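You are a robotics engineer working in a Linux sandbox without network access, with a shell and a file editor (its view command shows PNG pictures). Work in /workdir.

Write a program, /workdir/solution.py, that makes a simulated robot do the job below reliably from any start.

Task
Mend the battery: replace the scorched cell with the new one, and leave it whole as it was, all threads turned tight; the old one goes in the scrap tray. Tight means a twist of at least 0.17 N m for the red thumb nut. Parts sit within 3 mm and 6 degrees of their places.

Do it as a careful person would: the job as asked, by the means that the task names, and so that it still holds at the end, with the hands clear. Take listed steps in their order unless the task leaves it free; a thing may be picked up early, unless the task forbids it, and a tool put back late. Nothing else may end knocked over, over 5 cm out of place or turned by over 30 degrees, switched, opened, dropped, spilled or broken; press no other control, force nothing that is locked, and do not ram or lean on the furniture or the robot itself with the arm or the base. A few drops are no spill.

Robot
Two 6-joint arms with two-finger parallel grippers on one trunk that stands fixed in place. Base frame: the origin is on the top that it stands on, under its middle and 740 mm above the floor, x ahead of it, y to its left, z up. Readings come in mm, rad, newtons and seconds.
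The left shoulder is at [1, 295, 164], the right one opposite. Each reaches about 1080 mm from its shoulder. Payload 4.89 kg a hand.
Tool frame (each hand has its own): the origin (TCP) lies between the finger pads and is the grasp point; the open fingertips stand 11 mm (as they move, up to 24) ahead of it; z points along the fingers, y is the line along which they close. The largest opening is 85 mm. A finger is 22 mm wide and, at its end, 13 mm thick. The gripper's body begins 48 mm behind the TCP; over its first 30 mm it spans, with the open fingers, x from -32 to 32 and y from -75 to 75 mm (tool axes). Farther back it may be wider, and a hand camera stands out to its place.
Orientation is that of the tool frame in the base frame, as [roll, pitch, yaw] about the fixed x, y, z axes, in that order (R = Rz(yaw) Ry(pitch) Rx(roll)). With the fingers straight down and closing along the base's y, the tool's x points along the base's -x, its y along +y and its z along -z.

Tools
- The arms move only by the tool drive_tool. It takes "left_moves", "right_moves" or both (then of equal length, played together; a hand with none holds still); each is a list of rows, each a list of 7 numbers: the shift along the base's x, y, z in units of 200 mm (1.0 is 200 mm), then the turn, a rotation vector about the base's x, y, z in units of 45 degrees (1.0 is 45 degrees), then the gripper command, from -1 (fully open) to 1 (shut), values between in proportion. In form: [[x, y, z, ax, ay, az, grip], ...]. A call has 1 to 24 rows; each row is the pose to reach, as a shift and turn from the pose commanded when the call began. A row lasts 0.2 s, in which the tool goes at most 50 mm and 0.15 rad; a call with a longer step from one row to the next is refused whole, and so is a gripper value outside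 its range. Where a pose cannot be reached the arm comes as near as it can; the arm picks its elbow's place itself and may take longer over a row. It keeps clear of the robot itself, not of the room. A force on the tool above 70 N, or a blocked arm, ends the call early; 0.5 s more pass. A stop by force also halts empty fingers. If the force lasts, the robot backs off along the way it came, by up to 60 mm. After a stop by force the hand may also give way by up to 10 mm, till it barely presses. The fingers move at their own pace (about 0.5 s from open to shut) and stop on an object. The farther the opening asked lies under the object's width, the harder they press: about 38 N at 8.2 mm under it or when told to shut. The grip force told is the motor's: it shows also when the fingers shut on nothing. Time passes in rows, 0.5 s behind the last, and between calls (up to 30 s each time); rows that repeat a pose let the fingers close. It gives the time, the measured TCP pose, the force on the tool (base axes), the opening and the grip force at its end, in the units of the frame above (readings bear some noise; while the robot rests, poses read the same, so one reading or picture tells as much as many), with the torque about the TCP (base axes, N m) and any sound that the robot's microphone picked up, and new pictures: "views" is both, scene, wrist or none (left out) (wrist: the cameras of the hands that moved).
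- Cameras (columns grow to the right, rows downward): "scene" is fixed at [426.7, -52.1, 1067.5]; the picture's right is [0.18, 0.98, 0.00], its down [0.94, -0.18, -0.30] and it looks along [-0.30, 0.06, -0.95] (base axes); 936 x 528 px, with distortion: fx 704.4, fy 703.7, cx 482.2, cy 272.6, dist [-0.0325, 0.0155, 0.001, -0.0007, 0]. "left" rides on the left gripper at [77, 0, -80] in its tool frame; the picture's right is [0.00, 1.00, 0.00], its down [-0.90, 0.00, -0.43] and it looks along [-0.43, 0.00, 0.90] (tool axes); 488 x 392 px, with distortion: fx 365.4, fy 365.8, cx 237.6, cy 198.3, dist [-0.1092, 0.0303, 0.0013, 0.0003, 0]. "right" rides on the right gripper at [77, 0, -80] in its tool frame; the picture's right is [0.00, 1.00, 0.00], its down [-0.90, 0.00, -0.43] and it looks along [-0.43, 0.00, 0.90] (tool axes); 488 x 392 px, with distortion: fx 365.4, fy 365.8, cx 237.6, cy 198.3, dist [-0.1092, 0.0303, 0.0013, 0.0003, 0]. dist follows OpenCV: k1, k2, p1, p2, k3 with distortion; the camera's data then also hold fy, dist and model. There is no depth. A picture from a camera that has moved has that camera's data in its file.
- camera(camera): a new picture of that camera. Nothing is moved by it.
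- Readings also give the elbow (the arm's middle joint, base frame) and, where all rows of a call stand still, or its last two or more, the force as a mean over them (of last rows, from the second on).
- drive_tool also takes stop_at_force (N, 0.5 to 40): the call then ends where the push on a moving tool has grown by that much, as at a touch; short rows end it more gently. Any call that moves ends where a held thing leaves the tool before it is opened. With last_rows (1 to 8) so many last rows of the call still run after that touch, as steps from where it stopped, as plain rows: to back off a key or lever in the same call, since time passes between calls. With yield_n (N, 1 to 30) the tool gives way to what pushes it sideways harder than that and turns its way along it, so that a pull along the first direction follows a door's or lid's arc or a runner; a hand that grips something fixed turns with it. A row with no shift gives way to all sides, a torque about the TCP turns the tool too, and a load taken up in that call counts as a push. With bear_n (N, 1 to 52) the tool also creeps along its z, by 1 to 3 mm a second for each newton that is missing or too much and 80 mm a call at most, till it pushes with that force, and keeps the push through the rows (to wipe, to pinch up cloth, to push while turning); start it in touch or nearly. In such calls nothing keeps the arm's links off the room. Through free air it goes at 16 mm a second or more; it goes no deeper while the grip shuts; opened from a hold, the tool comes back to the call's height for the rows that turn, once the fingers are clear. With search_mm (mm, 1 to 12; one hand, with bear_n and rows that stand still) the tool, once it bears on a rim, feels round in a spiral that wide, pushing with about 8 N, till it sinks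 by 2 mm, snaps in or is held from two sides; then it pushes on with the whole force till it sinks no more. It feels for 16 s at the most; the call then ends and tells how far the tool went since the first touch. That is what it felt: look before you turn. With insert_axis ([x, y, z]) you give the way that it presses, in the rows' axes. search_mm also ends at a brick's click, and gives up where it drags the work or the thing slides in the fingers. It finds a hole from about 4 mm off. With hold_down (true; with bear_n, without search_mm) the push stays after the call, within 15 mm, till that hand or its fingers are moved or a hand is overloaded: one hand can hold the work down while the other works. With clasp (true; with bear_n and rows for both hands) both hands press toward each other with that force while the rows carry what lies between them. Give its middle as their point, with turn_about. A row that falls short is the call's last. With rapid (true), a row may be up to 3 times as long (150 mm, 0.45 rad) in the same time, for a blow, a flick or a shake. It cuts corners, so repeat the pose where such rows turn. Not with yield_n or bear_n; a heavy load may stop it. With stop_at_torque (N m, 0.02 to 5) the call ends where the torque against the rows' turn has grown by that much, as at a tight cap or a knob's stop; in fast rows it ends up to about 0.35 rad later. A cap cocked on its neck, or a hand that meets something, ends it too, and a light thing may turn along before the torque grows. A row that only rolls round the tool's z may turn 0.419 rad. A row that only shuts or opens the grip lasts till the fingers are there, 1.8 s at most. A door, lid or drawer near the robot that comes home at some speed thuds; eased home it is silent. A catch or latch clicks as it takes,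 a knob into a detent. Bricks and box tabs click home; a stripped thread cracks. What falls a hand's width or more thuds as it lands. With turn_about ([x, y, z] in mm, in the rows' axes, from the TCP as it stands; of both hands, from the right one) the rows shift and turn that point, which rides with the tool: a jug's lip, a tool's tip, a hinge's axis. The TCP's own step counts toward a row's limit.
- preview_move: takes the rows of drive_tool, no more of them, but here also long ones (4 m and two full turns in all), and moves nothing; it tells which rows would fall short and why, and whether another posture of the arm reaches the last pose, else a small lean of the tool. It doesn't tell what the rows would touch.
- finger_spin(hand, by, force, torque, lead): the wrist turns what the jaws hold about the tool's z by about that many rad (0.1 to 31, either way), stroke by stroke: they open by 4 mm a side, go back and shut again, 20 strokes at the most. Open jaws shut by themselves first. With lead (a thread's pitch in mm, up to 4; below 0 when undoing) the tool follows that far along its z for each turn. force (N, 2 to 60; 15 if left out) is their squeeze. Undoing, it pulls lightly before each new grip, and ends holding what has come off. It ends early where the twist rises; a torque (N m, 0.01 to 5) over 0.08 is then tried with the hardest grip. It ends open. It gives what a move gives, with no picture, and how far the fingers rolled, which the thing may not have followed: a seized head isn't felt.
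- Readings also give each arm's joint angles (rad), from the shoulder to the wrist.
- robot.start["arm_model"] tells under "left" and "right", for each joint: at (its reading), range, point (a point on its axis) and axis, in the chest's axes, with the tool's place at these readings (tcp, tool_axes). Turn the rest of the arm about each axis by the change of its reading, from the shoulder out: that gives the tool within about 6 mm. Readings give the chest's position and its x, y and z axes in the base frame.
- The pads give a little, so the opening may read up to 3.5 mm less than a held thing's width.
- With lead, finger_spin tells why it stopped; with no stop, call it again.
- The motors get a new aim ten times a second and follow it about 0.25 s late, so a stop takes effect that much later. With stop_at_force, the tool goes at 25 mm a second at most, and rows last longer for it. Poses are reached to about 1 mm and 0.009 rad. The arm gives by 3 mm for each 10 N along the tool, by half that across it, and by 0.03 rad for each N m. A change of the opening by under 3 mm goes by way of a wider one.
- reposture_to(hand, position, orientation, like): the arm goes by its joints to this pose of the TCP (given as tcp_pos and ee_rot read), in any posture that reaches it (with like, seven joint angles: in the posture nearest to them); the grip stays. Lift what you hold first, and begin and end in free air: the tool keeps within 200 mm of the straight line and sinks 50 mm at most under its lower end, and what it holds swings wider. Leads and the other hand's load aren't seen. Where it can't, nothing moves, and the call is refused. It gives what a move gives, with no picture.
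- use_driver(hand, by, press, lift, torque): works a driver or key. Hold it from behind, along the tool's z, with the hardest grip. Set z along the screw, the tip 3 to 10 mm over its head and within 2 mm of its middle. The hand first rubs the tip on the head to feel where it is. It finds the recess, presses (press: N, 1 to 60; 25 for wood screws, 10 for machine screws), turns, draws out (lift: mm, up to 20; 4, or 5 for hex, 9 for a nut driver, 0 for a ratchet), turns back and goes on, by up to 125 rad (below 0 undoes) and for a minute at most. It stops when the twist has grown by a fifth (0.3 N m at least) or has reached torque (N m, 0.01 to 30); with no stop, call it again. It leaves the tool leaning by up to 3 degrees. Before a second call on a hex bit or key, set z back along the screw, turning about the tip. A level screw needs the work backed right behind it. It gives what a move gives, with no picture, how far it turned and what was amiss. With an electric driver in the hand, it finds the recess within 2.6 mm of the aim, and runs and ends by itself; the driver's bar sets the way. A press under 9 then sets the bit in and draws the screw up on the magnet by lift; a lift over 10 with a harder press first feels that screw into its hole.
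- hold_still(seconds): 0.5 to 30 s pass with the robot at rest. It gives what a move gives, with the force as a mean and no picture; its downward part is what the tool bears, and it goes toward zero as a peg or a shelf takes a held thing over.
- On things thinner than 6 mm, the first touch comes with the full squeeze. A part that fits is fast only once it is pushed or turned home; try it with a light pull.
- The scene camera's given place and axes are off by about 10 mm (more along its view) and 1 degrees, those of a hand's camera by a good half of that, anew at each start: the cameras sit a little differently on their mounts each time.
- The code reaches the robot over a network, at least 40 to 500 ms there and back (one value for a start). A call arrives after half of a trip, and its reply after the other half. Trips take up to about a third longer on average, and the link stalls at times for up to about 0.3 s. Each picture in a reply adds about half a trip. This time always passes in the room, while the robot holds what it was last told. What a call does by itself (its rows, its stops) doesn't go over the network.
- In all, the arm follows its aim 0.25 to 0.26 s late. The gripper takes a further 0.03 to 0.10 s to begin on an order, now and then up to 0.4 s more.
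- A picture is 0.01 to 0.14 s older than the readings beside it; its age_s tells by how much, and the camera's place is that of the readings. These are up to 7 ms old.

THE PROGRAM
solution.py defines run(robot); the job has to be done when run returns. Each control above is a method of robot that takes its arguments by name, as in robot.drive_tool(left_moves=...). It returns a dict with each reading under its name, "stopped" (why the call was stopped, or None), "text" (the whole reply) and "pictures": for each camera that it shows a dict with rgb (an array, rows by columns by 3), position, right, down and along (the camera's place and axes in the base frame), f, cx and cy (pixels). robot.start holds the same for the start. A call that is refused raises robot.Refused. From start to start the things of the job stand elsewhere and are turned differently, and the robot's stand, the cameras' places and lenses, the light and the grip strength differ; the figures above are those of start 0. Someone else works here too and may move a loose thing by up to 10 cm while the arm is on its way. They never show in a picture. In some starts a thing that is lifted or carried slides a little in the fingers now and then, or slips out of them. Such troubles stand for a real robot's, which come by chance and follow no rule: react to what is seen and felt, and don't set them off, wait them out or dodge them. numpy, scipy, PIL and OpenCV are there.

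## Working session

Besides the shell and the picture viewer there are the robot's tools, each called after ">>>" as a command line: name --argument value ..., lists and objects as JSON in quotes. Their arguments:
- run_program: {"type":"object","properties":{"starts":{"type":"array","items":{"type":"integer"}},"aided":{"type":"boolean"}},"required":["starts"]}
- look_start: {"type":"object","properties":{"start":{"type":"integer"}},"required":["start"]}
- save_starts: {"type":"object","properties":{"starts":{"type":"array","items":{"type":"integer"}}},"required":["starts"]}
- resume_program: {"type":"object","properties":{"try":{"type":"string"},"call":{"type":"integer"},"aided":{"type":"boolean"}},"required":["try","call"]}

Start 0 reads:
time_s: 0.0
left_tcp_pos: [560.0, 33.2, 304.8]
left_ee_rot: [3.142, 0.0, 3.142]
left_contact_force: [-0.4, -0.3, 0.4]
left_wrist_torque: [0.02, -0.01, -0.01]
left_finger_gap: 85.4
left_grip_force: 0.0
left_joint angles: [0.445, 0.302, 0.0, 1.328, 1.63, 1.571, 0.445]
left_elbow: [170.6, 357.9, 570.8]
right_tcp_pos: [531.3, -476.9, 278.7]
right_ee_rot: [-3.141, 0.0, -3.141]
right_contact_force: [0.0, -0.2, -0.1]
right_wrist_torque: [0.0, -0.01, 0.01]
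right_finger_gap: 85.2
right_grip_force: 0.0
right_joint angles: [-0.407, -0.073, 0.0, 1.815, 1.744, 1.571, -0.407]
right_elbow: [34.0, -402.2, 587.8]
chest position: [-0.1, 0.0, 164.2]
chest axes: [[1.0, 0.0, 0.0], [0.0, 1.0, 0.0], [0.0, 0.0, 1.0]]
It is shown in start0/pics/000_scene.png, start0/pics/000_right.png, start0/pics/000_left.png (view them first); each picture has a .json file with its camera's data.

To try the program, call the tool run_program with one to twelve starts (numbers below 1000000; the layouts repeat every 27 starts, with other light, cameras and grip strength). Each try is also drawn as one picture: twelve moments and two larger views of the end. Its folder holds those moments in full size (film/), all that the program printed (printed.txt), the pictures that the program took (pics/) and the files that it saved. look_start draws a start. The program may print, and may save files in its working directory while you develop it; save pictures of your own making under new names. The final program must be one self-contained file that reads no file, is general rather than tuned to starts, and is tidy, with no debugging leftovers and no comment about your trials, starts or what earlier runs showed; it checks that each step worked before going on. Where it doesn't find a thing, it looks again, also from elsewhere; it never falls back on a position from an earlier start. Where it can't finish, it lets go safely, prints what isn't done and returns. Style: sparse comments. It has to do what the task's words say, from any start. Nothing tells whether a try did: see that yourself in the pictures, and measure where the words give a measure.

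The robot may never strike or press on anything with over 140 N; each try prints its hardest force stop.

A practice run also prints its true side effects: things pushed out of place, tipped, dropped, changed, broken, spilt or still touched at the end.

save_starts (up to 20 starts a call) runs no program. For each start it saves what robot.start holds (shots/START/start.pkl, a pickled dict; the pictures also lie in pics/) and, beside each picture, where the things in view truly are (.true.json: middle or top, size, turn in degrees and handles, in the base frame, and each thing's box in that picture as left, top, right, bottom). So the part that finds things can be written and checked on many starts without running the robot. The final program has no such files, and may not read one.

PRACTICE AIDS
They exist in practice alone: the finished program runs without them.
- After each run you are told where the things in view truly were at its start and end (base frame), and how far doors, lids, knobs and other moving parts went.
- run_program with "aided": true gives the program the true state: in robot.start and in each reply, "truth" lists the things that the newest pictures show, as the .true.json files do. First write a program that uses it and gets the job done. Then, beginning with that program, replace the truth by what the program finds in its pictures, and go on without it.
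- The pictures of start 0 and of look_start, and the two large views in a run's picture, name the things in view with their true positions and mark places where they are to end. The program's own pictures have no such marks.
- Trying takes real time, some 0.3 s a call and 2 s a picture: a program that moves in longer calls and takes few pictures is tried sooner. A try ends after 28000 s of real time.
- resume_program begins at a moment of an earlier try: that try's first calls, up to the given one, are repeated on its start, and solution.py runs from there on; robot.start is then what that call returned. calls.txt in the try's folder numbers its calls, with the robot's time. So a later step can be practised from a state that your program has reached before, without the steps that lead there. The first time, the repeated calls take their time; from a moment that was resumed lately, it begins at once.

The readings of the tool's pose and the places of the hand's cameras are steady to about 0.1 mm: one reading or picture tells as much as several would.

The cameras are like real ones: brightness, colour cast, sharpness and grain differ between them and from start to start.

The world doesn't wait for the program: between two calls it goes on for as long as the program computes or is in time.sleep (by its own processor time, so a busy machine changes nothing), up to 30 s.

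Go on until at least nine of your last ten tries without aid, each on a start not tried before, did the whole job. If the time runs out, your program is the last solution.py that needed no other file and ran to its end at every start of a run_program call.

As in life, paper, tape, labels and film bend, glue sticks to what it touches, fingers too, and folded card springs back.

```bash
cd /workdir; ls -laR . | head -50; cat start0/pics/*.json; nproc; free -g; python3 -c "import cv2, numpy, scipy; print(cv2.__version__, numpy.__version__, scipy.__version__)"
```

```text
.:
total 16
drwxr-xr-x  4 agent agent 4096 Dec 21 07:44 .
drwxr-xr-x 22 root  root  4096 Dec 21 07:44 ..
drwxr-xr-x  2 agent agent 4096 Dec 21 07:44 pics
drwxr-xr-x  3 agent agent 4096 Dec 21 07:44 start0

./pics:
total 8
drwxr-xr-x 2 agent agent 4096 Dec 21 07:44 .
drwxr-xr-x 4 agent agent 4096 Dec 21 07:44 ..

./start0:
total 12
drwxr-xr-x 3 agent agent 4096 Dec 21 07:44 .
drwxr-xr-x 4 agent agent 4096 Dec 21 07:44 ..
drwxr-xr-x 2 agent agent 4096 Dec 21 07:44 pics

./start0/pics:
total 948
drwxr-xr-x 2 agent agent   4096 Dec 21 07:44 .
drwxr-xr-x 3 agent agent   4096 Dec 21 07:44 ..
-rw-r--r-- 1 agent agent    271 Jan  1  1970 000_left.json
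-rw-r--r-- 1 agent agent 184811 Jan  1  1970 000_left.png
-rw-r--r-- 1 agent agent    273 Jan  1  1970 000_right.json
-rw-r--r-- 1 agent agent 180314 Jan  1  1970 000_right.png
-rw-r--r-- 1 agent agent    273 Jan  1  1970 000_scene.json
-rw-r--r-- 1 agent agent 574173 Jan  1  1970 000_scene.png
{"position": [483.5, 33.9, 384.3], "right": [0.0004, 1.0, -0.0002], "down": [0.9027, -0.0003, 0.4301], "along": [0.4301, -0.0004, -0.9027], "f": 365.4, "cx": 237.6, "cy": 198.3, "fy": 365.8, "dist": [-0.1092, 0.0303, 0.0013, 0.0003, 0], "model": "radial", "age_s": 0.028}{"position": [454.7, -476.1, 358.4], "right": [0.0004, 1.0, -0.0003], "down": [0.9027, -0.0002, 0.4302], "along": [0.4302, -0.0005, -0.9027], "f": 365.4, "cx": 237.6, "cy": 198.3, "fy": 365.8, "dist": [-0.1092, 0.0303, 0.0013, 0.0003, 0], "model": "radial", "age_s": 0.034}{"position": [426.7, -52.1, 1067.5], "right": [0.1841, 0.9829, 0.0], "down": [0.9366, -0.1754, -0.3034], "along": [-0.2983, 0.0559, -0.9528], "f": 704.4, "cx": 482.2, "cy": 272.6, "fy": 703.7, "dist": [-0.0325, 0.0155, 0.001, -0.0007, 0], "model": "radial", "age_s": 0.124}2
               total        used        free      shared  buff/cache   available
Mem:               3           0           3           0           0           3
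Swap:              0           0           0
4.12.0 2.3.5 1.16.1
```

View /workdir/start0/pics/000_scene.png

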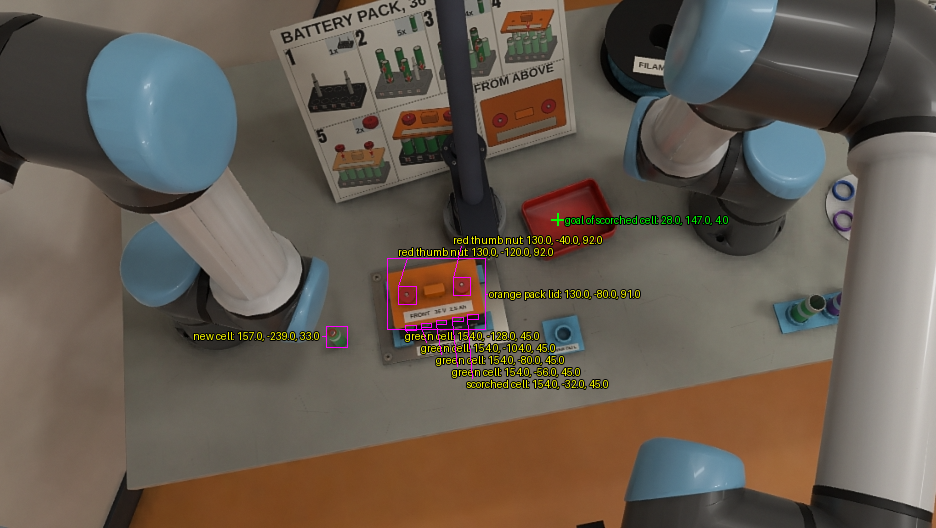

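View /workdir/start0/pics/000_right.png

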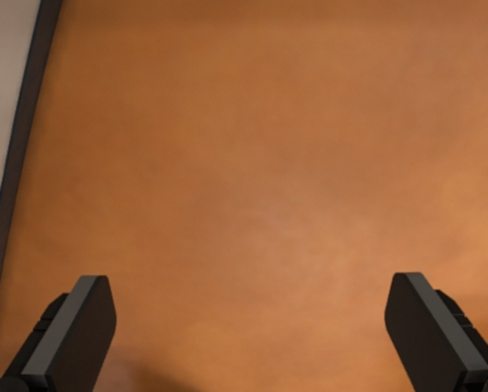

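View /workdir/start0/pics/000_left.png

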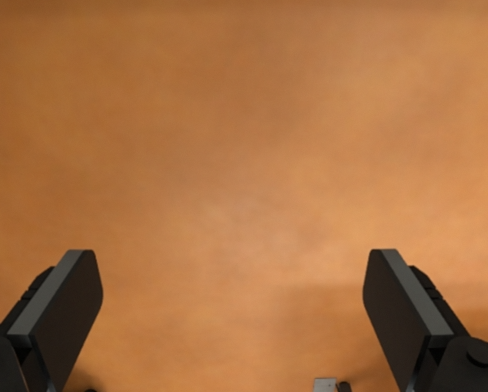

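>>> save_starts --starts '[0,1,2,3,4,5,6,7,8,9,10,11,12,13,14,15,16,17,18,19]'

```text
shots/0: start.pkl, pics/000_scene.true.json, pics/000_right.true.json, pics/000_left.true.json
shots/1: start.pkl, pics/000_scene.true.json, pics/000_right.true.json, pics/000_left.true.json
shots/2: start.pkl, pics/000_scene.true.json, pics/000_right.true.json, pics/000_left.true.json
shots/3: start.pkl, pics/000_scene.true.json, pics/000_right.true.json, pics/000_left.true.json
shots/4: start.pkl, pics/000_scene.true.json, pics/000_right.true.json, pics/000_left.true.json
shots/5: start.pkl, pics/000_scene.true.json, pics/000_right.true.json, pics/000_left.true.json
shots/6: start.pkl, pics/000_scene.true.json, pics/000_right.true.json, pics/000_left.true.json
shots/7: start.pkl, pics/000_scene.true.json, pics/000_right.true.json, pics/000_left.true.json
shots/8: start.pkl, pics/000_scene.true.json, pics/000_right.true.json, pics/000_left.true.json
shots/9: start.pkl, pics/000_scene.true.json, pics/000_right.true.json, pics/000_left.true.json
shots/10: start.pkl, pics/000_scene.true.json, pics/000_right.true.json, pics/000_left.true.json
shots/11: start.pkl, pics/000_scene.true.json, pics/000_right.true.json, pics/000_left.true.json
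shots/12: start.pkl, pics/000_scene.true.json, pics/000_right.true.json, pics/000_left.true.json
shots/13: start.pkl, pics/000_scene.true.json, pics/000_right.true.json, pics/000_left.true.json
shots/14: start.pkl, pics/000_scene.true.json, pics/000_right.true.json, pics/000_left.true.json
shots/15: start.pkl, pics/000_scene.true.json, pics/000_right.true.json, pics/000_left.true.json
shots/16: start.pkl, pics/000_scene.true.json, pics/000_right.true.json, pics/000_left.true.json
shots/17: start.pkl, pics/000_scene.true.json, pics/000_right.true.json, pics/000_left.true.json
shots/18: start.pkl, pics/000_scene.true.json, pics/000_right.true.json, pics/000_left.true.json
shots/19: start.pkl, pics/000_scene.true.json, pics/000_right.true.json, pics/000_left.true.json
```

>>> save_starts --starts '[20,21,22,23,24,25,26,27,28,29,30,31,32,33,34,35,36,37,38,39]'

```text
shots/20: start.pkl, pics/000_scene.true.json, pics/000_right.true.json, pics/000_left.true.json
shots/21: start.pkl, pics/000_scene.true.json, pics/000_right.true.json, pics/000_left.true.json
shots/22: start.pkl, pics/000_scene.true.json, pics/000_right.true.json, pics/000_left.true.json
shots/23: start.pkl, pics/000_scene.true.json, pics/000_right.true.json, pics/000_left.true.json
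shots/24: start.pkl, pics/000_scene.true.json, pics/000_right.true.json, pics/000_left.true.json
shots/25: start.pkl, pics/000_scene.true.json, pics/000_right.true.json, pics/000_left.true.json
shots/26: start.pkl, pics/000_scene.true.json, pics/000_right.true.json, pics/000_left.true.json
shots/27: start.pkl, pics/000_scene.true.json, pics/000_right.true.json, pics/000_left.true.json
shots/28: start.pkl, pics/000_scene.true.json, pics/000_right.true.json, pics/000_left.true.json
shots/29: start.pkl, pics/000_scene.true.json, pics/000_right.true.json, pics/000_left.true.json
shots/30: start.pkl, pics/000_scene.true.json, pics/000_right.true.json, pics/000_left.true.json
shots/31: start.pkl, pics/000_scene.true.json, pics/000_right.true.json, pics/000_left.true.json
shots/32: start.pkl, pics/000_scene.true.json, pics/000_right.true.json, pics/000_left.true.json
shots/33: start.pkl, pics/000_scene.true.json, pics/000_right.true.json, pics/000_left.true.json
shots/34: start.pkl, pics/000_scene.true.json, pics/000_right.true.json, pics/000_left.true.json
shots/35: start.pkl, pics/000_scene.true.json, pics/000_right.true.json, pics/000_left.true.json
shots/36: start.pkl, pics/000_scene.true.json, pics/000_right.true.json, pics/000_left.true.json
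shots/37: start.pkl, pics/000_scene.true.json, pics/000_right.true.json, pics/000_left.true.json
shots/38: start.pkl, pics/000_scene.true.json, pics/000_right.true.json, pics/000_left.true.json
shots/39: start.pkl, pics/000_scene.true.json, pics/000_right.true.json, pics/000_left.true.json
```

```bash
cd /workdir; ls shots/0 shots/0/pics; cat shots/0/pics/000_scene.true.json; echo; python3 -c "
import pickle
s=pickle.load(open('shots/0/start.pkl','rb'))
for k,v in s.items():
    if k=='pictures':
        for c,p in v.items():
            print(c,{a:(b if a!='rgb' else b.shape) for a,b in p.items()})
    else: print(k,repr(v))
"
```

```text
shots/0:
pics
start.pkl

shots/0/pics:
000_left.json
000_left.png
000_left.true.json
000_right.json
000_right.png
000_right.true.json
000_scene.json
000_scene.png
000_scene.true.json
{"time_s": 0.0, "things": [{"name": "green cell", "centre": [154.0, -128.0, 45.0], "size": [18.0, 18.0, 65.0], "yaw": 90.0, "tilt": 0, "foot_top_z": [12.0, 77.0], "box": [405, 325, 416, 330]}, {"name": "green cell", "centre": [154.0, -104.0, 45.0], "size": [18.0, 18.0, 65.0], "yaw": 90.0, "tilt": 180, "foot_top_z": [12.0, 77.0], "box": [421, 323, 431, 327]}, {"name": "green cell", "centre": [154.0, -80.0, 45.0], "size": [18.0, 18.0, 65.0], "yaw": 90.0, "tilt": 0, "foot_top_z": [12.0, 77.0], "box": [436, 320, 446, 324]}, {"name": "green cell", "centre": [154.0, -56.0, 45.0], "size": [18.0, 18.0, 65.0], "yaw": 90.0, "tilt": 180, "foot_top_z": [12.0, 77.0], "box": [452, 317, 463, 321]}, {"name": "new cell", "centre": [157.0, -239.0, 33.0], "size": [18.0, 18.0, 65.0], "yaw": -81.0, "tilt": 0, "foot_top_z": [0.0, 65.0], "box": [326, 326, 347, 347]}, {"name": "orange pack lid", "centre": [130.0, -80.0, 91.0], "size": [132.0, 84.0, 27.0], "yaw": 90.0, "tilt": 0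, "foot_top_z": [77.0, 104.0], "box": [387, 258, 485, 329]}, {"name": "red thumb nut", "centre": [130.0, -120.0, 92.0], "size": [25.0, 25.0, 16.0], "yaw": 90.0, "tilt": 0, "foot_top_z": [84.0, 100.0], "box": [398, 286, 416, 304]}, {"name": "red thumb nut", "centre": [130.0, -40.0, 92.0], "size": [25.0, 25.0, 16.0], "yaw": 90.0, "tilt": 0, "foot_top_z": [84.0, 100.0], "box": [453, 277, 470, 295]}, {"name": "scorched cell", "centre": [154.0, -32.0, 45.0], "size": [18.0, 18.0, 65.0], "yaw": 90.0, "tilt": 0, "foot_top_z": [12.0, 77.0], "box": [467, 314, 478, 319]}, {"name": "scrap tray", "top": [28.0, 147.0, 4.0], "size": [120.0, 90.0], "yaw": -79.0}]}
stopped None
text 'time_s: 0.0\nleft_tcp_pos: [560.0, 33.2, 304.8]\nleft_ee_rot: [3.142, 0.0, 3.142]\nleft_contact_force: [-0.4, -0.3, 0.4]\nleft_wrist_torque: [0.02, -0.01, -0.01]\nleft_finger_gap: 85.4\nleft_grip_force: 0.0\nleft_joint angles: [0.445, 0.302, 0.0, 1.328, 1.63, 1.571, 0.445]\nleft_elbow: [170.6, 357.9, 570.8]\nright_tcp_pos: [531.3, -476.9, 278.7]\nright_ee_rot: [-3.141, 0.0, -3.141]\nright_contact_force: [0.0, -0.2, -0.1]\nright_wrist_torque: [0.0, -0.01, 0.01]\nright_finger_gap: 85.2\nright_grip_force: 0.0\nright_joint angles: [-0.407, -0.073, 0.0, 1.815, 1.744, 1.571, -0.407]\nright_elbow: [34.0, -402.2, 587.8]\nchest position: [-0.1, 0.0, 164.2]\nchest axes: [[1.0, 0.0, 0.0], [0.0, 1.0, 0.0], [0.0, 0.0, 1.0]]'
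time_s 0.0
left_tcp_pos [560.0, 33.2, 304.8]
left_ee_rot [3.142, 0.0, 3.142]
left_contact_force [-0.4, -0.3, 0.4]
left_wrist_torque [0.02, -0.01, -0.01]
left_finger_gap 85.4
left_grip_force 0.0
left_joint angles [0.445, 0.302, 0.0, 1.328, 1.63, 1.571, 0.445]
left_elbow [170.6, 357.9, 570.8]
right_tcp_pos [531.3, -476.9, 278.7]
right_ee_rot [-3.141, 0.0, -3.141]
right_contact_force [0.0, -0.2, -0.1]
right_wrist_torque [0.0, -0.01, 0.01]
right_finger_gap 85.2
right_grip_force 0.0
right_joint angles [-0.407, -0.073, 0.0, 1.815, 1.744, 1.571, -0.407]
right_elbow [34.0, -402.2, 587.8]
chest position [-0.1, 0.0, 164.2]
chest axes [[1.0, 0.0, 0.0], [0.0, 1.0, 0.0], [0.0, 0.0, 1.0]]
scene {'position': array([ 426.7,  -52.1, 1067.5]), 'right': array([0.1841, 0.9829, 0.    ]), 'down': array([ 0.9366, -0.1754, -0.3034]), 'along': array([-0.2983,  0.0559, -0.9528]), 'f': 704.4, 'cx': 482.2, 'cy': 272.6, 'fy': 703.7, 'dist': array([-0.0325,  0.0155,  0.001 , -0.0007,  0.    ]), 'model': 'radial', 'age_s': 0.124, 'rgb': (528, 936, 3)}
right {'position': array([ 454.7, -476.1,  358.4]), 'right': array([ 4.e-04,  1.e+00, -3.e-04]), 'down': array([ 9.027e-01, -2.000e-04,  4.302e-01]), 'along': array([ 4.302e-01, -5.000e-04, -9.027e-01]), 'f': 365.4, 'cx': 237.6, 'cy': 198.3, 'fy': 365.8, 'dist': array([-0.1092,  0.0303,  0.0013,  0.0003,  0.    ]), 'model': 'radial', 'age_s': 0.034, 'rgb': (392, 488, 3)}
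left {'position': array([483.5,  33.9, 384.3]), 'right': array([ 4.e-04,  1.e+00, -2.e-04]), 'down': array([ 9.027e-01, -3.000e-04,  4.301e-01]), 'along': array([ 4.301e-01, -4.000e-04, -9.027e-01]), 'f': 365.4, 'cx': 237.6, 'cy': 198.3, 'fy': 365.8, 'dist': array([-0.1092,  0.0303,  0.0013,  0.0003,  0.    ]), 'model': 'radial', 'age_s': 0.028, 'rgb': (392, 488, 3)}
arm_model {'left': {'at': [0.44471, 0.30177, 0.0, 1.3275, 1.62961, 1.57062, 0.44488], 'range': [[-2.96706, 2.96706], [-1.65806, 1.95477], [0.0, 0.0], [0.03491, 2.86234], [-1.15192, 4.76475], [-2.96706, 2.96706], [-3.05433, 3.05433]], 'point': [[60.0, 420.0, 0.0], [0.6, 295.4, 0.0], [0.6, 295.4, 0.0], [171.0, 359.3, 405.8], [524.3, 191.0, 382.9], [469.6, 76.3, 382.9], [559.9, 33.3, 282.9]], 'axis': [[0.0, 0.0, -1.0], [0.4302, 0.9027, 0.0], [0.0, 0.0, 0.0], [0.4302, 0.9027, 0.0], [-0.4302, -0.9027, 0.0], [0.9027, -0.4302, 0.0002], [-0.0001, 0.0002, 1.0]], 'slides': [False, False, False, False, False, False, False], 'tcp': [560.0, 33.3, 140.9], 'tool_axes': [[-1.0, -0.0001, -0.0001], [-0.0001, 1.0, -0.0002], [0.0001, -0.0002, -1.0]]}, 'right': {'at': [-0.40614, -0.07278, 0.0, 1.81549, 1.74323, 1.5708, -0.40631], 'range': [[-2.96706, 2.96706], [-1.65806, 1.95477], [0.0, 0.0], [0.03491, 2.86234], [-1.15192, 4.76475], [-2.96706, 2.96706], [-3.05433, 3.05433]], 'point': [[60.0, -420.0, 0.0], [114.5, -293.2, 0.0], [114.5, -293.2, 0.0], [34.4, -401.4, 423.9], [389.2, -554.0, 356.8], [439.4, -437.3, 356.8], [531.3, -476.8, 256.9]], 'axis': [[0.0, 0.0, 1.0], [0.3951, 0.9186, 0.0], [0.0, 0.0, 0.0], [0.3951, 0.9186, 0.0], [-0.3951, -0.9186, 0.0], [-0.9186, 0.3951, -0.0004], [0.0004, -0.0003, -1.0]], 'slides': [False, False, False, False, False, False, False], 'tcp': [531.3, -476.9, 114.8], 'tool_axes': [[-1.0, -0.0001, -0.0004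], [-0.0001, 1.0, -0.0003], [0.0004, -0.0003, -1.0]]}}
```

```bash
cd /workdir; mkdir -p v; python3 -c "
from PIL import Image
im=Image.open('shots/0/pics/000_scene.png')
im.crop((260,0,660,400)).resize((1200,1200),Image.LANCZOS).save('v/a.png')
for j in range(3):
    W=Image.new('RGB',(936*2,528*3+0))
    for i in range(6):
        W.paste(Image.open(f'shots/{j*6+i}/pics/000_scene.png'),((i%2)*936,(i//2)*528))
    W.save(f'v/m{j}.png')
"
```

```text
(no output)
```

View /workdir/v/a.png

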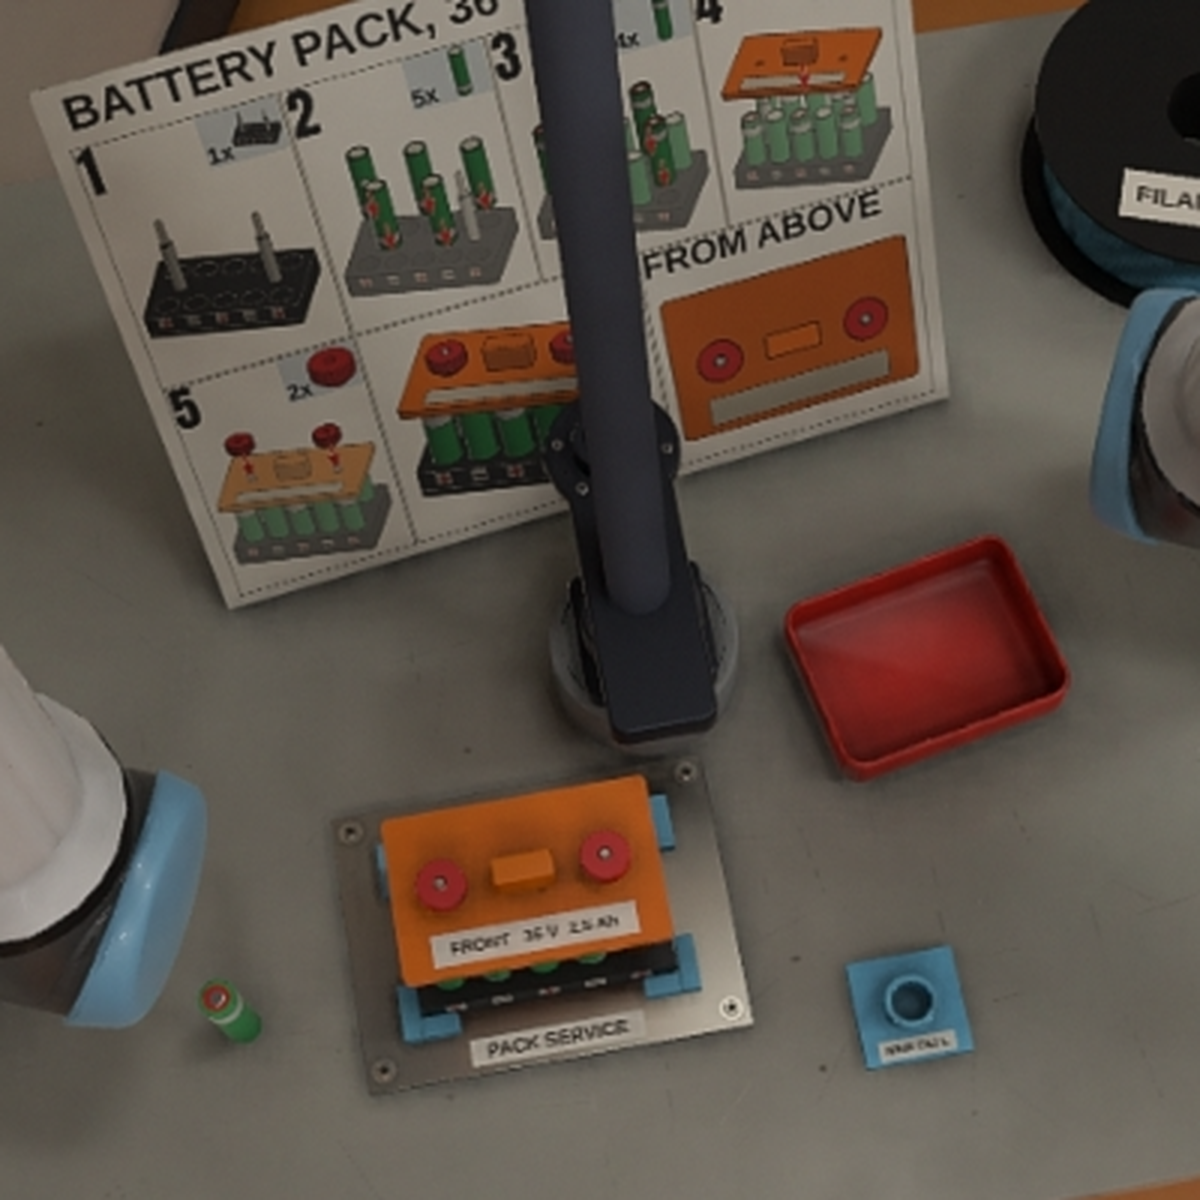

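View /workdir/v/m0.png

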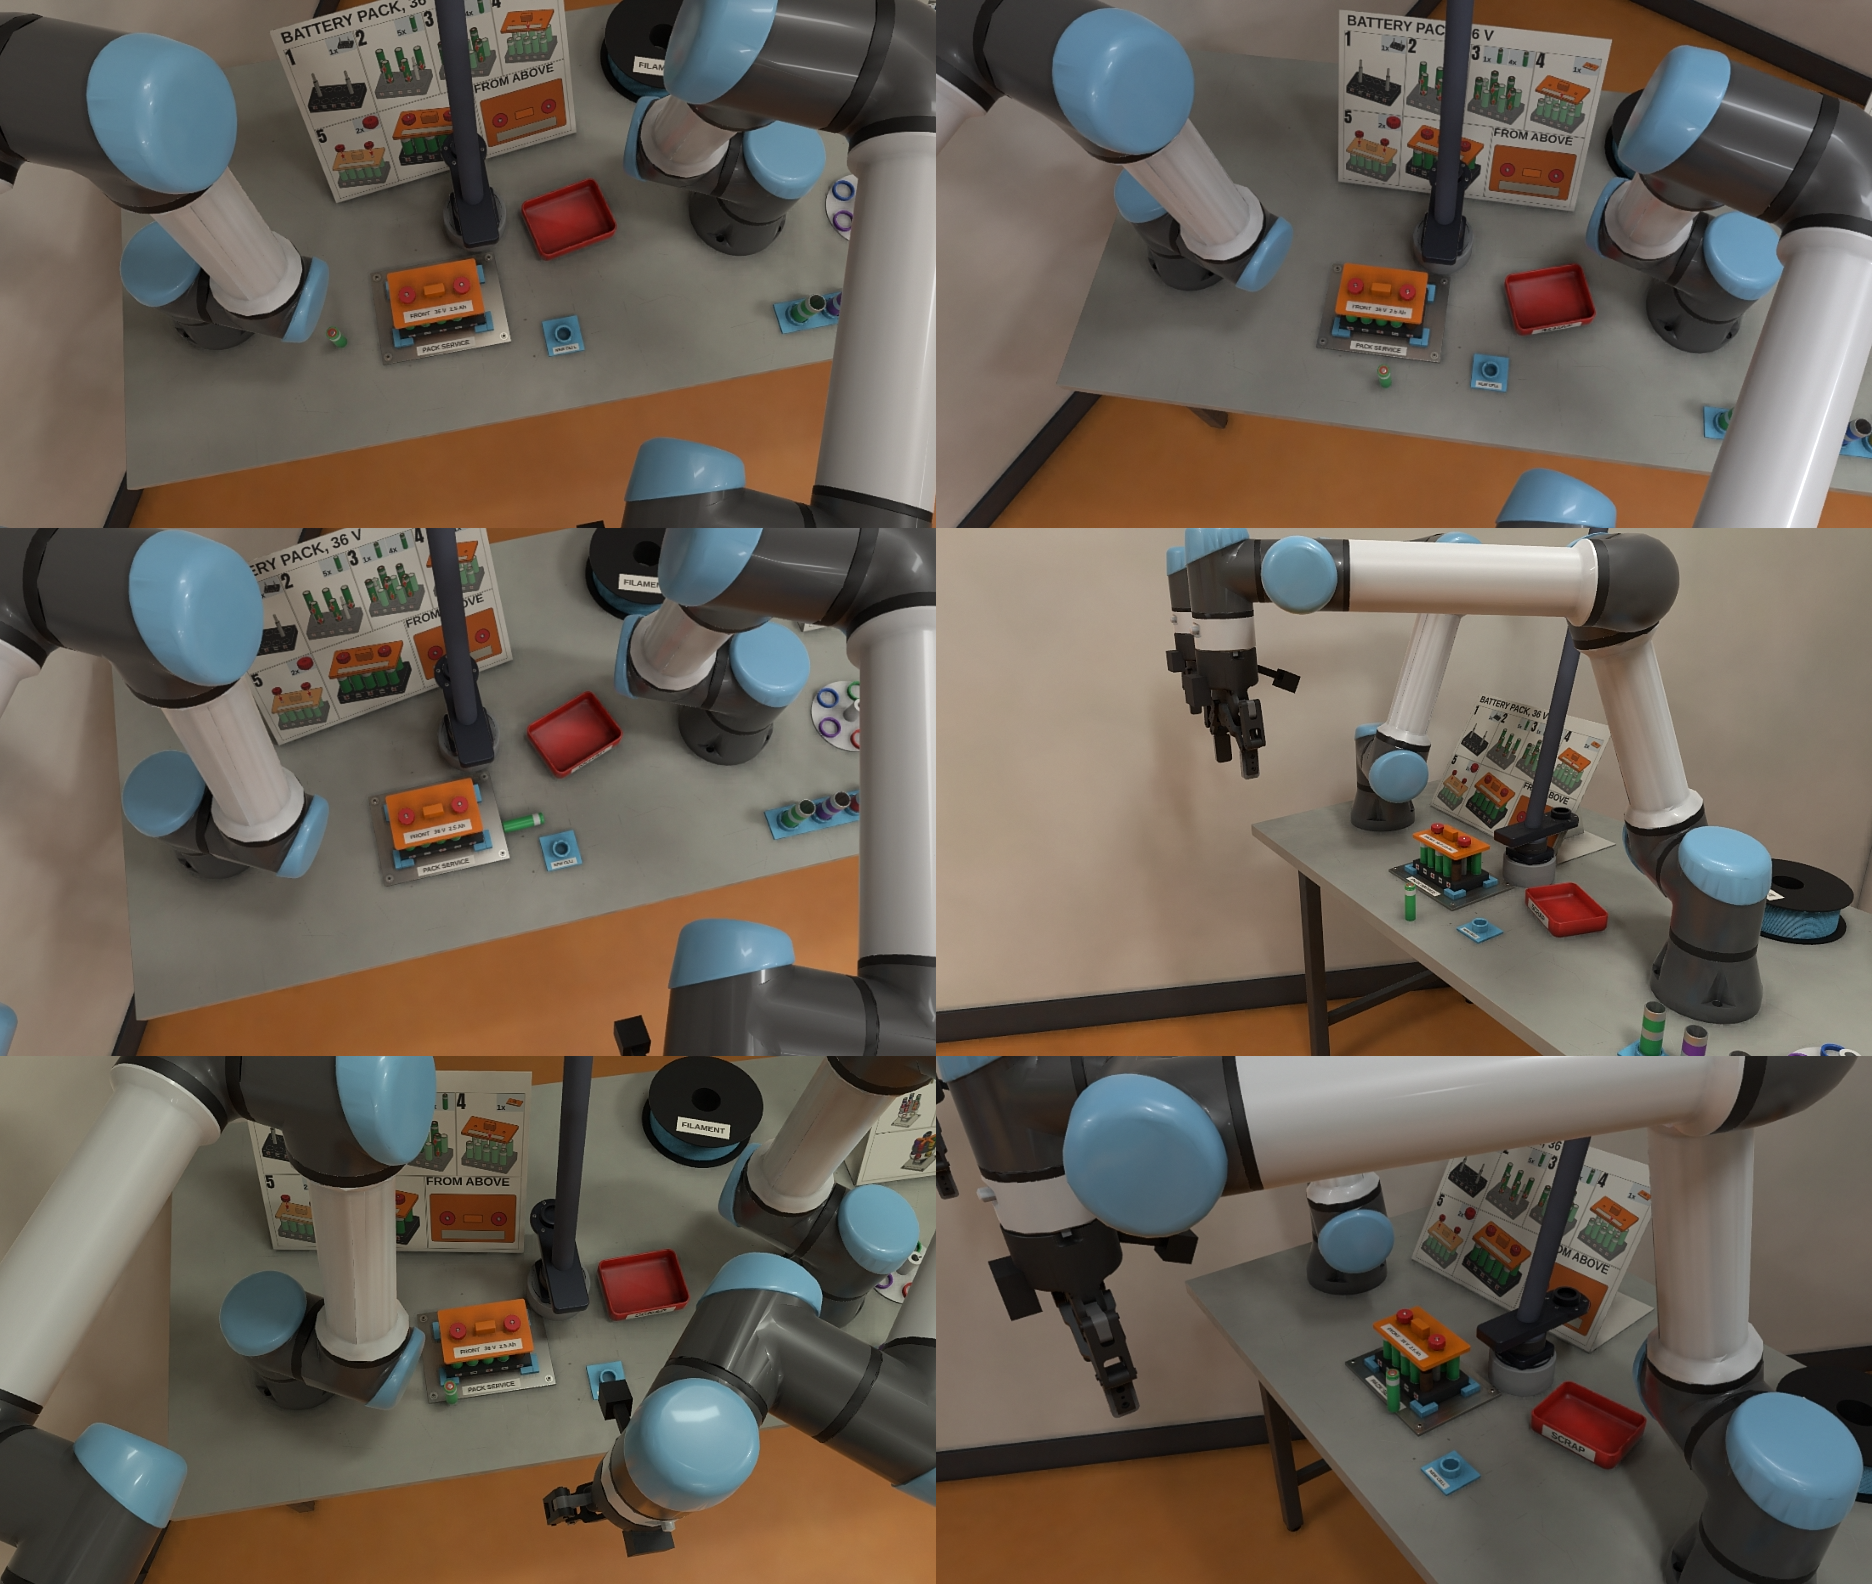

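```bash
cd /workdir; python3 -c "
import json,pickle
for s in range(28):
    t=json.load(open(f'shots/{s}/pics/000_scene.true.json'))['things']
    st=pickle.load(open(f'shots/{s}/start.pkl','rb'))
    print(s,'|',' | '.join(f\"{x['name'].split()[0]} {[int(a) for a in x.get('centre',x.get('top'))]} y{int(x['yaw'])} t{x.get('tilt','')}\" for x in t if x['name'] not in('green cell','red thumb nut')), 'nuts',sum(x['name']=='red thumb nut' for x in t), 'cam',st['pictures']['scene']['position'].astype(int))
"
```

```text
0 | new [157, -239, 33] y-81 t0 | orange [130, -80, 91] y90 t0 | scorched [154, -32, 45] y90 t0 | scrap [28, 147, 4] y-79 t nuts 2 cam [ 426  -52 1067]
1 | new [247, -60, 33] y-158 t0 | orange [130, -80, 91] y90 t0 | scorched [154, -32, 45] y90 t0 | scrap [79, 183, 4] y108 t nuts 2 cam [ 554   57 1081]
2 | new [154, 53, 9] y1 t90 | orange [130, -80, 91] y90 t0 | scorched [154, -32, 45] y90 t0 | scrap [30, 169, 4] y110 t nuts 2 cam [ 435  -60 1074]
3 | new [278, -4, 33] y171 t0 | orange [130, -80, 91] y90 t0 | scorched [154, -32, 45] y90 t0 | scrap [60, 149, 4] y69 t nuts 2 cam [895 856 600]
4 | new [153, -193, 39] y57 t0 | orange [80, -130, 91] y90 t0 | scorched [104, -82, 45] y90 t0 | scrap [14, 138, 4] y92 t nuts 2 cam [ 458 -188 1039]
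5 | new [203, -44, 39] y-31 t0 | orange [130, -80, 91] y90 t0 | scorched [154, -32, 45] y90 t0 | scrap [10, 146, 4] y103 t nuts 2 cam [609 604 678]
6 | new [173, 284, 33] y153 t0 | orange [130, 20, 91] y90 t0 | scorched [154, 68, 45] y90 t0 | scrap [11, 225, 4] y104 t | green [245, 563, 42] y90 t0 | purple [245, 619, 42] y90 t0 | red [245, 675, 42] y90 t0 nuts 2 cam [ 496   86 1003]
7 | new [238, -108, 9] y86 t90 | orange [130, -80, 91] y90 t0 | scorched [154, -32, 45] y90 t0 | scrap [106, 175, 4] y118 t nuts 2 cam [ 761 1013  543]
8 | new [193, -223, 9] y92 t90 | orange [80, -130, 91] y90 t0 | scorched [104, -82, 45] y90 t0 | scrap [107, 141, 4] y109 t nuts 2 cam [527 478 650]
9 | new [263, 26, 33] y-75 t0 | orange [130, -80, 91] y90 t0 | scorched [154, -32, 45] y90 t0 | scrap [34, 132, 4] y85 t nuts 2 cam [786 788 775]
10 | new [195, 140, 33] y-24 t0 | orange [80, -130, 91] y90 t0 | scrap [70, 137, 4] y108 t nuts 2 cam [ 411  225 1392]
11 | new [276, 199, 33] y13 t0 | orange [130, 20, 91] y90 t0 | scorched [154, 68, 45] y90 t0 | scrap [26, 235, 4] y89 t | green [245, 563, 42] y90 t0 | purple [245, 619, 42] y90 t0 | red [245, 675, 42] y90 t0 | blue [245, 731, 42] y90 t0 nuts 2 cam [ 421 -582  493]
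12 | new [237, 108, 37] y18 t0 | orange [130, -80, 91] y90 t0 | scorched [154, -32, 45] y90 t0 | scrap [80, 190, 4] y67 t nuts 2 cam [1005  735  837]
13 | new [206, 261, 33] y40 t0 | orange [130, 20, 91] y90 t0 | scorched [154, 68, 45] y90 t0 | scrap [71, 223, 4] y75 t | green [245, 563, 42] y90 t0 | purple [245, 619, 42] y90 t0 | red [245, 675, 42] y90 t0 nuts 2 cam [ 389 -520  618]
14 | orange [130, -30, 91] y90 t0 | scorched [154, 18, 45] y90 t0 | scrap [25, 192, 4] y80 t nuts 2 cam [ 531 -402  865]
15 | new [238, -172, 33] y-82 t0 | orange [130, -130, 91] y90 t0 | scorched [154, -82, 45] y90 t0 nuts 2 cam [ 656  424 1209]
16 | new [120, 57, 33] y157 t0 | orange [130, -80, 91] y90 t0 | scorched [154, -32, 45] y90 t0 | scrap [49, 181, 4] y115 t nuts 2 cam [554 975 799]
17 | new [225, 165, 33] y-100 t0 | orange [130, -80, 91] y90 t0 | scorched [154, -32, 45] y90 t0 nuts 2 cam [ 691  489 1215]
18 | new [175, 153, 9] y2 t90 | orange [130, 20, 91] y90 t0 | scorched [154, 68, 45] y90 t0 | scrap [73, 221, 4] y87 t | green [245, 563, 42] y90 t0 | purple [245, 619, 42] y90 t0 | red [245, 675, 42] y90 t0 | cell [130, 20, 54] y90 t0 nuts 2 cam [ 543  236 1005]
19 | new [87, -264, 33] y153 t0 | orange [130, -80, 91] y90 t0 | scorched [154, -32, 45] y90 t0 | scrap [83, 121, 4] y86 t nuts 2 cam [542 253 913]
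20 | new [75, -190, 33] y20 t0 | orange [130, -30, 91] y90 t0 | scorched [154, 18, 45] y90 t0 | scrap [126, 175, 4] y91 t nuts 2 cam [526  51 994]
21 | new [283, -51, 33] y93 t0 | orange [130, 20, 91] y90 t0 | scorched [154, 68, 45] y90 t0 | scrap [69, 222, 4] y65 t | green [245, 563, 42] y90 t0 | purple [245, 619, 42] y90 t0 | red [245, 675, 42] y90 t0 | blue [245, 731, 42] y90 t0 nuts 2 cam [ 496 -258  907]
22 | new [286, 88, 33] y-164 t0 | orange [130, -80, 91] y90 t0 | scorched [154, -32, 45] y90 t0 | scrap [45, 163, 4] y60 t nuts 2 cam [ 587 -104 1079]
23 | new [224, 31, 33] y-26 t0 | orange [80, -130, 91] y90 t0 | scorched [104, -82, 45] y90 t0 | scrap [66, 147, 4] y102 t nuts 2 cam [671 745 872]
24 | new [55, 55, 33] y-22 t0 | orange [130, -80, 91] y90 t0 | scorched [154, -32, 45] y90 t0 | scrap [125, 180, 4] y89 t nuts 2 cam [ 553   40 1017]
25 | new [-21, -182, 33] y-67 t0 | orange [80, -130, 91] y90 t0 | scorched [104, -82, 45] y90 t0 | scrap [87, 142, 4] y78 t nuts 2 cam [763 775 789]
26 | new [205, -8, 33] y-149 t0 | orange [80, -130, 91] y90 t0 | scrap [22, 144, 4] y104 t nuts 2 cam [ 342 -159 1111]
27 | new [157, -239, 33] y-81 t0 | orange [130, -80, 91] y90 t0 | scrap [28, 147, 4] y-79 t nuts 2 cam [ 331   71 1089]
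```

```bash
cd /workdir; cat > util.py <<'E'
import numpy as np, cv2, json, pickle
from PIL import Image, ImageDraw
def proj(p,P):
    P=np.atleast_2d(np.asarray(P,float))-np.asarray(p['position'])
    x=P@np.asarray(p['right']);y=P@np.asarray(p['down']);z=P@np.asarray(p['along'])
    x=x/z;y=y/z;k1,k2,p1,p2,k3=p['dist'];r2=x*x+y*y
    g=1+k1*r2+k2*r2*r2+k3*r2**3
    xd=x*g+2*p1*x*y+p2*(r2+2*x*x);yd=y*g+p1*(r2+2*y*y)+2*p2*x*y
    return np.c_[p['f']*xd+p['cx'],p['fy']*yd+p['cy']]
def load(s):
    return pickle.load(open(f'shots/{s}/start.pkl','rb')), json.load(open(f'shots/{s}/pics/000_scene.true.json'))['things']
E
python3 -c "
from util import *
for j in range(3):
    W=Image.new('RGB',(640*3,500*3))
    for i in range(9):
        s=j*9+i
        st,t=load(s);p=st['pictures']['scene']
        u,v=proj(p,[130,0,30])[0]
        d=np.linalg.norm(p['position']-[130,0,30]); h=330*p['f']/d
        im=Image.fromarray(p['rgb']).crop((int(u-h),int(v-h*500/640),int(u+h),int(v+h*500/640))).resize((640,500),Image.LANCZOS)
        ImageDraw.Draw(im).text((5,5),str(s),fill='yellow',font_size=24)
        W.paste(im,((i%3)*640,(i//3)*500))
    W.save(f'v/m{j}.png')
"; cat shots/18/pics/000_scene.true.json; echo;  cat shots/7/pics/000_scene.true.json; echo; cat shots/12/pics/000_scene.true.json
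```

```text
{"time_s": 0.0, "things": [{"name": "green cell", "centre": [154.0, -28.0, 45.0], "size": [18.0, 18.0, 65.0], "yaw": 90.0, "tilt": 0, "foot_top_z": [12.0, 77.0], "box": [377, 305, 390, 314]}, {"name": "green cell", "centre": [154.0, -4.0, 45.0], "size": [18.0, 18.0, 65.0], "yaw": 90.0, "tilt": 180, "foot_top_z": [12.0, 77.0], "box": [392, 309, 405, 319]}, {"name": "green cell", "centre": [154.0, 20.0, 45.0], "size": [18.0, 18.0, 65.0], "yaw": 90.0, "tilt": 0, "foot_top_z": [12.0, 77.0], "box": [407, 314, 420, 324]}, {"name": "green cell", "centre": [154.0, 44.0, 45.0], "size": [18.0, 18.0, 65.0], "yaw": 90.0, "tilt": 180, "foot_top_z": [12.0, 77.0], "box": [422, 319, 434, 328]}, {"name": "new cell", "centre": [175.0, 153.0, 9.0], "size": [18.0, 18.0, 65.0], "yaw": 2.0, "tilt": 90, "foot_top_z": [-4.0, 22.0], "box": [470, 349, 515, 373]}, {"name": "orange pack lid", "centre": [130.0, 20.0, 91.0], "size": [132.0, 84.0, 27.0], "yaw": 90.0, "tilt": 0, "foot_top_z": [77.0, 104.0], "box": [365, 251, 469, 327]}, {"name": "red thumb nut", "centre": [130.0, -20.0, 92.0], "size": [25.0, 25.0, 16.0], "yaw": 90.0, "tilt": 0, "foot_top_z": [84.0, 100.0], "box": [382, 268, 400, 285]}, {"name": "red thumb nut", "centre": [130.0, 60.0, 92.0], "size": [25.0, 25.0, 16.0], "yaw": 90.0, "tilt": 0, "foot_top_z": [84.0, 100.0], "box": [434, 283, 451, 302]}, {"name": "scorched cell", "centre": [154.0, 68.0, 45.0], "size": [18.0, 18.0, 65.0], "yaw": 90.0, "tilt": 0, "foot_top_z": [12.0, 77.0], "box": [437, 324, 450, 333]}, {"name": "scrap tray", "top": [73.0, 221.0, 4.0], "size": [120.0, 90.0], "yaw": 87.0}, {"name": "green sample tube", "centre": [245.0, 563.0, 42.0], "size": [26.0, 26.0, 75.0], "yaw": 90.0, "tilt": 0, "foot_top_z": [5.0, 80.0], "box": [749, 477, 787, 507]}, {"name":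 "purple sample tube", "centre": [245.0, 619.0, 42.0], "size": [26.0, 26.0, 75.0], "yaw": 90.0, "tilt": 0, "foot_top_z": [5.0, 80.0], "box": [790, 490, 831, 520]}, {"name": "red sample tube", "centre": [245.0, 675.0, 42.0], "size": [26.0, 26.0, 75.0], "yaw": 90.0, "tilt": 0, "foot_top_z": [5.0, 80.0], "box": [832, 509, 853, 534]}, {"name": "cell holder", "centre": [130.0, 20.0, 54.0], "size": [132.0, 84.0, 95.0], "yaw": 90.0, "tilt": 0, "foot_top_z": [6.0, 101.0], "box": [370, 273, 469, 345]}]}
{"time_s": 0.0, "things": [{"name": "green cell", "centre": [154.0, -128.0, 45.0], "size": [18.0, 18.0, 65.0], "yaw": 90.0, "tilt": 0, "foot_top_z": [12.0, 77.0], "box": [463, 313, 469, 334]}, {"name": "green cell", "centre": [154.0, -104.0, 45.0], "size": [18.0, 18.0, 65.0], "yaw": 90.0, "tilt": 180, "foot_top_z": [12.0, 77.0], "box": [469, 316, 475, 338]}, {"name": "green cell", "centre": [154.0, -80.0, 45.0], "size": [18.0, 18.0, 65.0], "yaw": 90.0, "tilt": 0, "foot_top_z": [12.0, 77.0], "box": [475, 320, 480, 342]}, {"name": "green cell", "centre": [154.0, -56.0, 45.0], "size": [18.0, 18.0, 65.0], "yaw": 90.0, "tilt": 180, "foot_top_z": [12.0, 77.0], "box": [480, 325, 486, 347]}, {"name": "new cell", "centre": [238.0, -108.0, 9.0], "size": [18.0, 18.0, 65.0], "yaw": 86.0, "tilt": 90, "foot_top_z": [-2.0, 20.0], "box": [415, 345, 451, 360]}, {"name": "green cell", "centre": [106.0, -56.0, 45.0], "size": [18.0, 18.0, 65.0], "yaw": 90.0, "tilt": 0, "foot_top_z": [12.0, 77.0], "box": [503, 325, 509, 342]}, {"name": "green cell", "centre": [106.0, -32.0, 45.0], "size": [18.0, 18.0, 65.0], "yaw": 90.0, "tilt": 180, "foot_top_z": [12.0, 77.0], "box": [509, 322, 520, 346]}, {"name": "orange pack lid", "centre": [130.0, -80.0, 91.0], "size": [132.0, 84.0, 27.0], "yaw": 90.0, "tilt": 0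, "foot_top_z": [77.0, 104.0], "box": [455, 296, 527, 329]}, {"name": "red thumb nut", "centre": [130.0, -120.0, 92.0], "size": [25.0, 25.0, 16.0], "yaw": 90.0, "tilt": 0, "foot_top_z": [84.0, 100.0], "box": [474, 294, 486, 305]}, {"name": "red thumb nut", "centre": [130.0, -40.0, 92.0], "size": [25.0, 25.0, 16.0], "yaw": 90.0, "tilt": 0, "foot_top_z": [84.0, 100.0], "box": [494, 307, 508, 318]}, {"name": "scorched cell", "centre": [154.0, -32.0, 45.0], "size": [18.0, 18.0, 65.0], "yaw": 90.0, "tilt": 0, "foot_top_z": [12.0, 77.0], "box": [486, 327, 497, 351]}, {"name": "scrap tray", "top": [106.0, 175.0, 4.0], "size": [120.0, 90.0], "yaw": 118.0}]}
{"time_s": 0.0, "things": [{"name": "green cell", "centre": [154.0, -128.0, 45.0], "size": [18.0, 18.0, 65.0], "yaw": 90.0, "tilt": 0, "foot_top_z": [12.0, 77.0], "box": [523, 265, 532, 284]}, {"name": "green cell", "centre": [154.0, -104.0, 45.0], "size": [18.0, 18.0, 65.0], "yaw": 90.0, "tilt": 180, "foot_top_z": [12.0, 77.0], "box": [531, 270, 540, 289]}, {"name": "green cell", "centre": [154.0, -80.0, 45.0], "size": [18.0, 18.0, 65.0], "yaw": 90.0, "tilt": 0, "foot_top_z": [12.0, 77.0], "box": [539, 275, 549, 294]}, {"name": "green cell", "centre": [154.0, -56.0, 45.0], "size": [18.0, 18.0, 65.0], "yaw": 90.0, "tilt": 180, "foot_top_z": [12.0, 77.0], "box": [548, 280, 557, 299]}, {"name": "new cell", "centre": [237.0, 108.0, 37.0], "size": [18.0, 18.0, 65.0], "yaw": 18.0, "tilt": 0, "foot_top_z": [5.0, 70.0], "box": [577, 331, 590, 366]}, {"name": "green cell", "centre": [106.0, -56.0, 45.0], "size": [18.0, 18.0, 65.0], "yaw": 90.0, "tilt": 0, "foot_top_z": [12.0, 77.0], "box": [569, 283, 573, 290]}, {"name": "green cell", "centre": [106.0, -32.0, 45.0], "size": [18.0, 18.0, 65.0], "yaw": 90.0, "tilt": 180, "foot_top_z":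 [12.0, 77.0], "box": [572, 277, 583, 296]}, {"name": "orange pack lid", "centre": [130.0, -80.0, 91.0], "size": [132.0, 84.0, 27.0], "yaw": 90.0, "tilt": 0, "foot_top_z": [77.0, 104.0], "box": [516, 245, 591, 287]}, {"name": "red thumb nut", "centre": [130.0, -120.0, 92.0], "size": [25.0, 25.0, 16.0], "yaw": 90.0, "tilt": 0, "foot_top_z": [84.0, 100.0], "box": [533, 246, 546, 257]}, {"name": "red thumb nut", "centre": [130.0, -40.0, 92.0], "size": [25.0, 25.0, 16.0], "yaw": 90.0, "tilt": 0, "foot_top_z": [84.0, 100.0], "box": [561, 262, 575, 273]}, {"name": "scorched cell", "centre": [154.0, -32.0, 45.0], "size": [18.0, 18.0, 65.0], "yaw": 90.0, "tilt": 0, "foot_top_z": [12.0, 77.0], "box": [556, 285, 566, 304]}, {"name": "scrap tray", "top": [80.0, 190.0, 4.0], "size": [120.0, 90.0], "yaw": 67.0}]}
```

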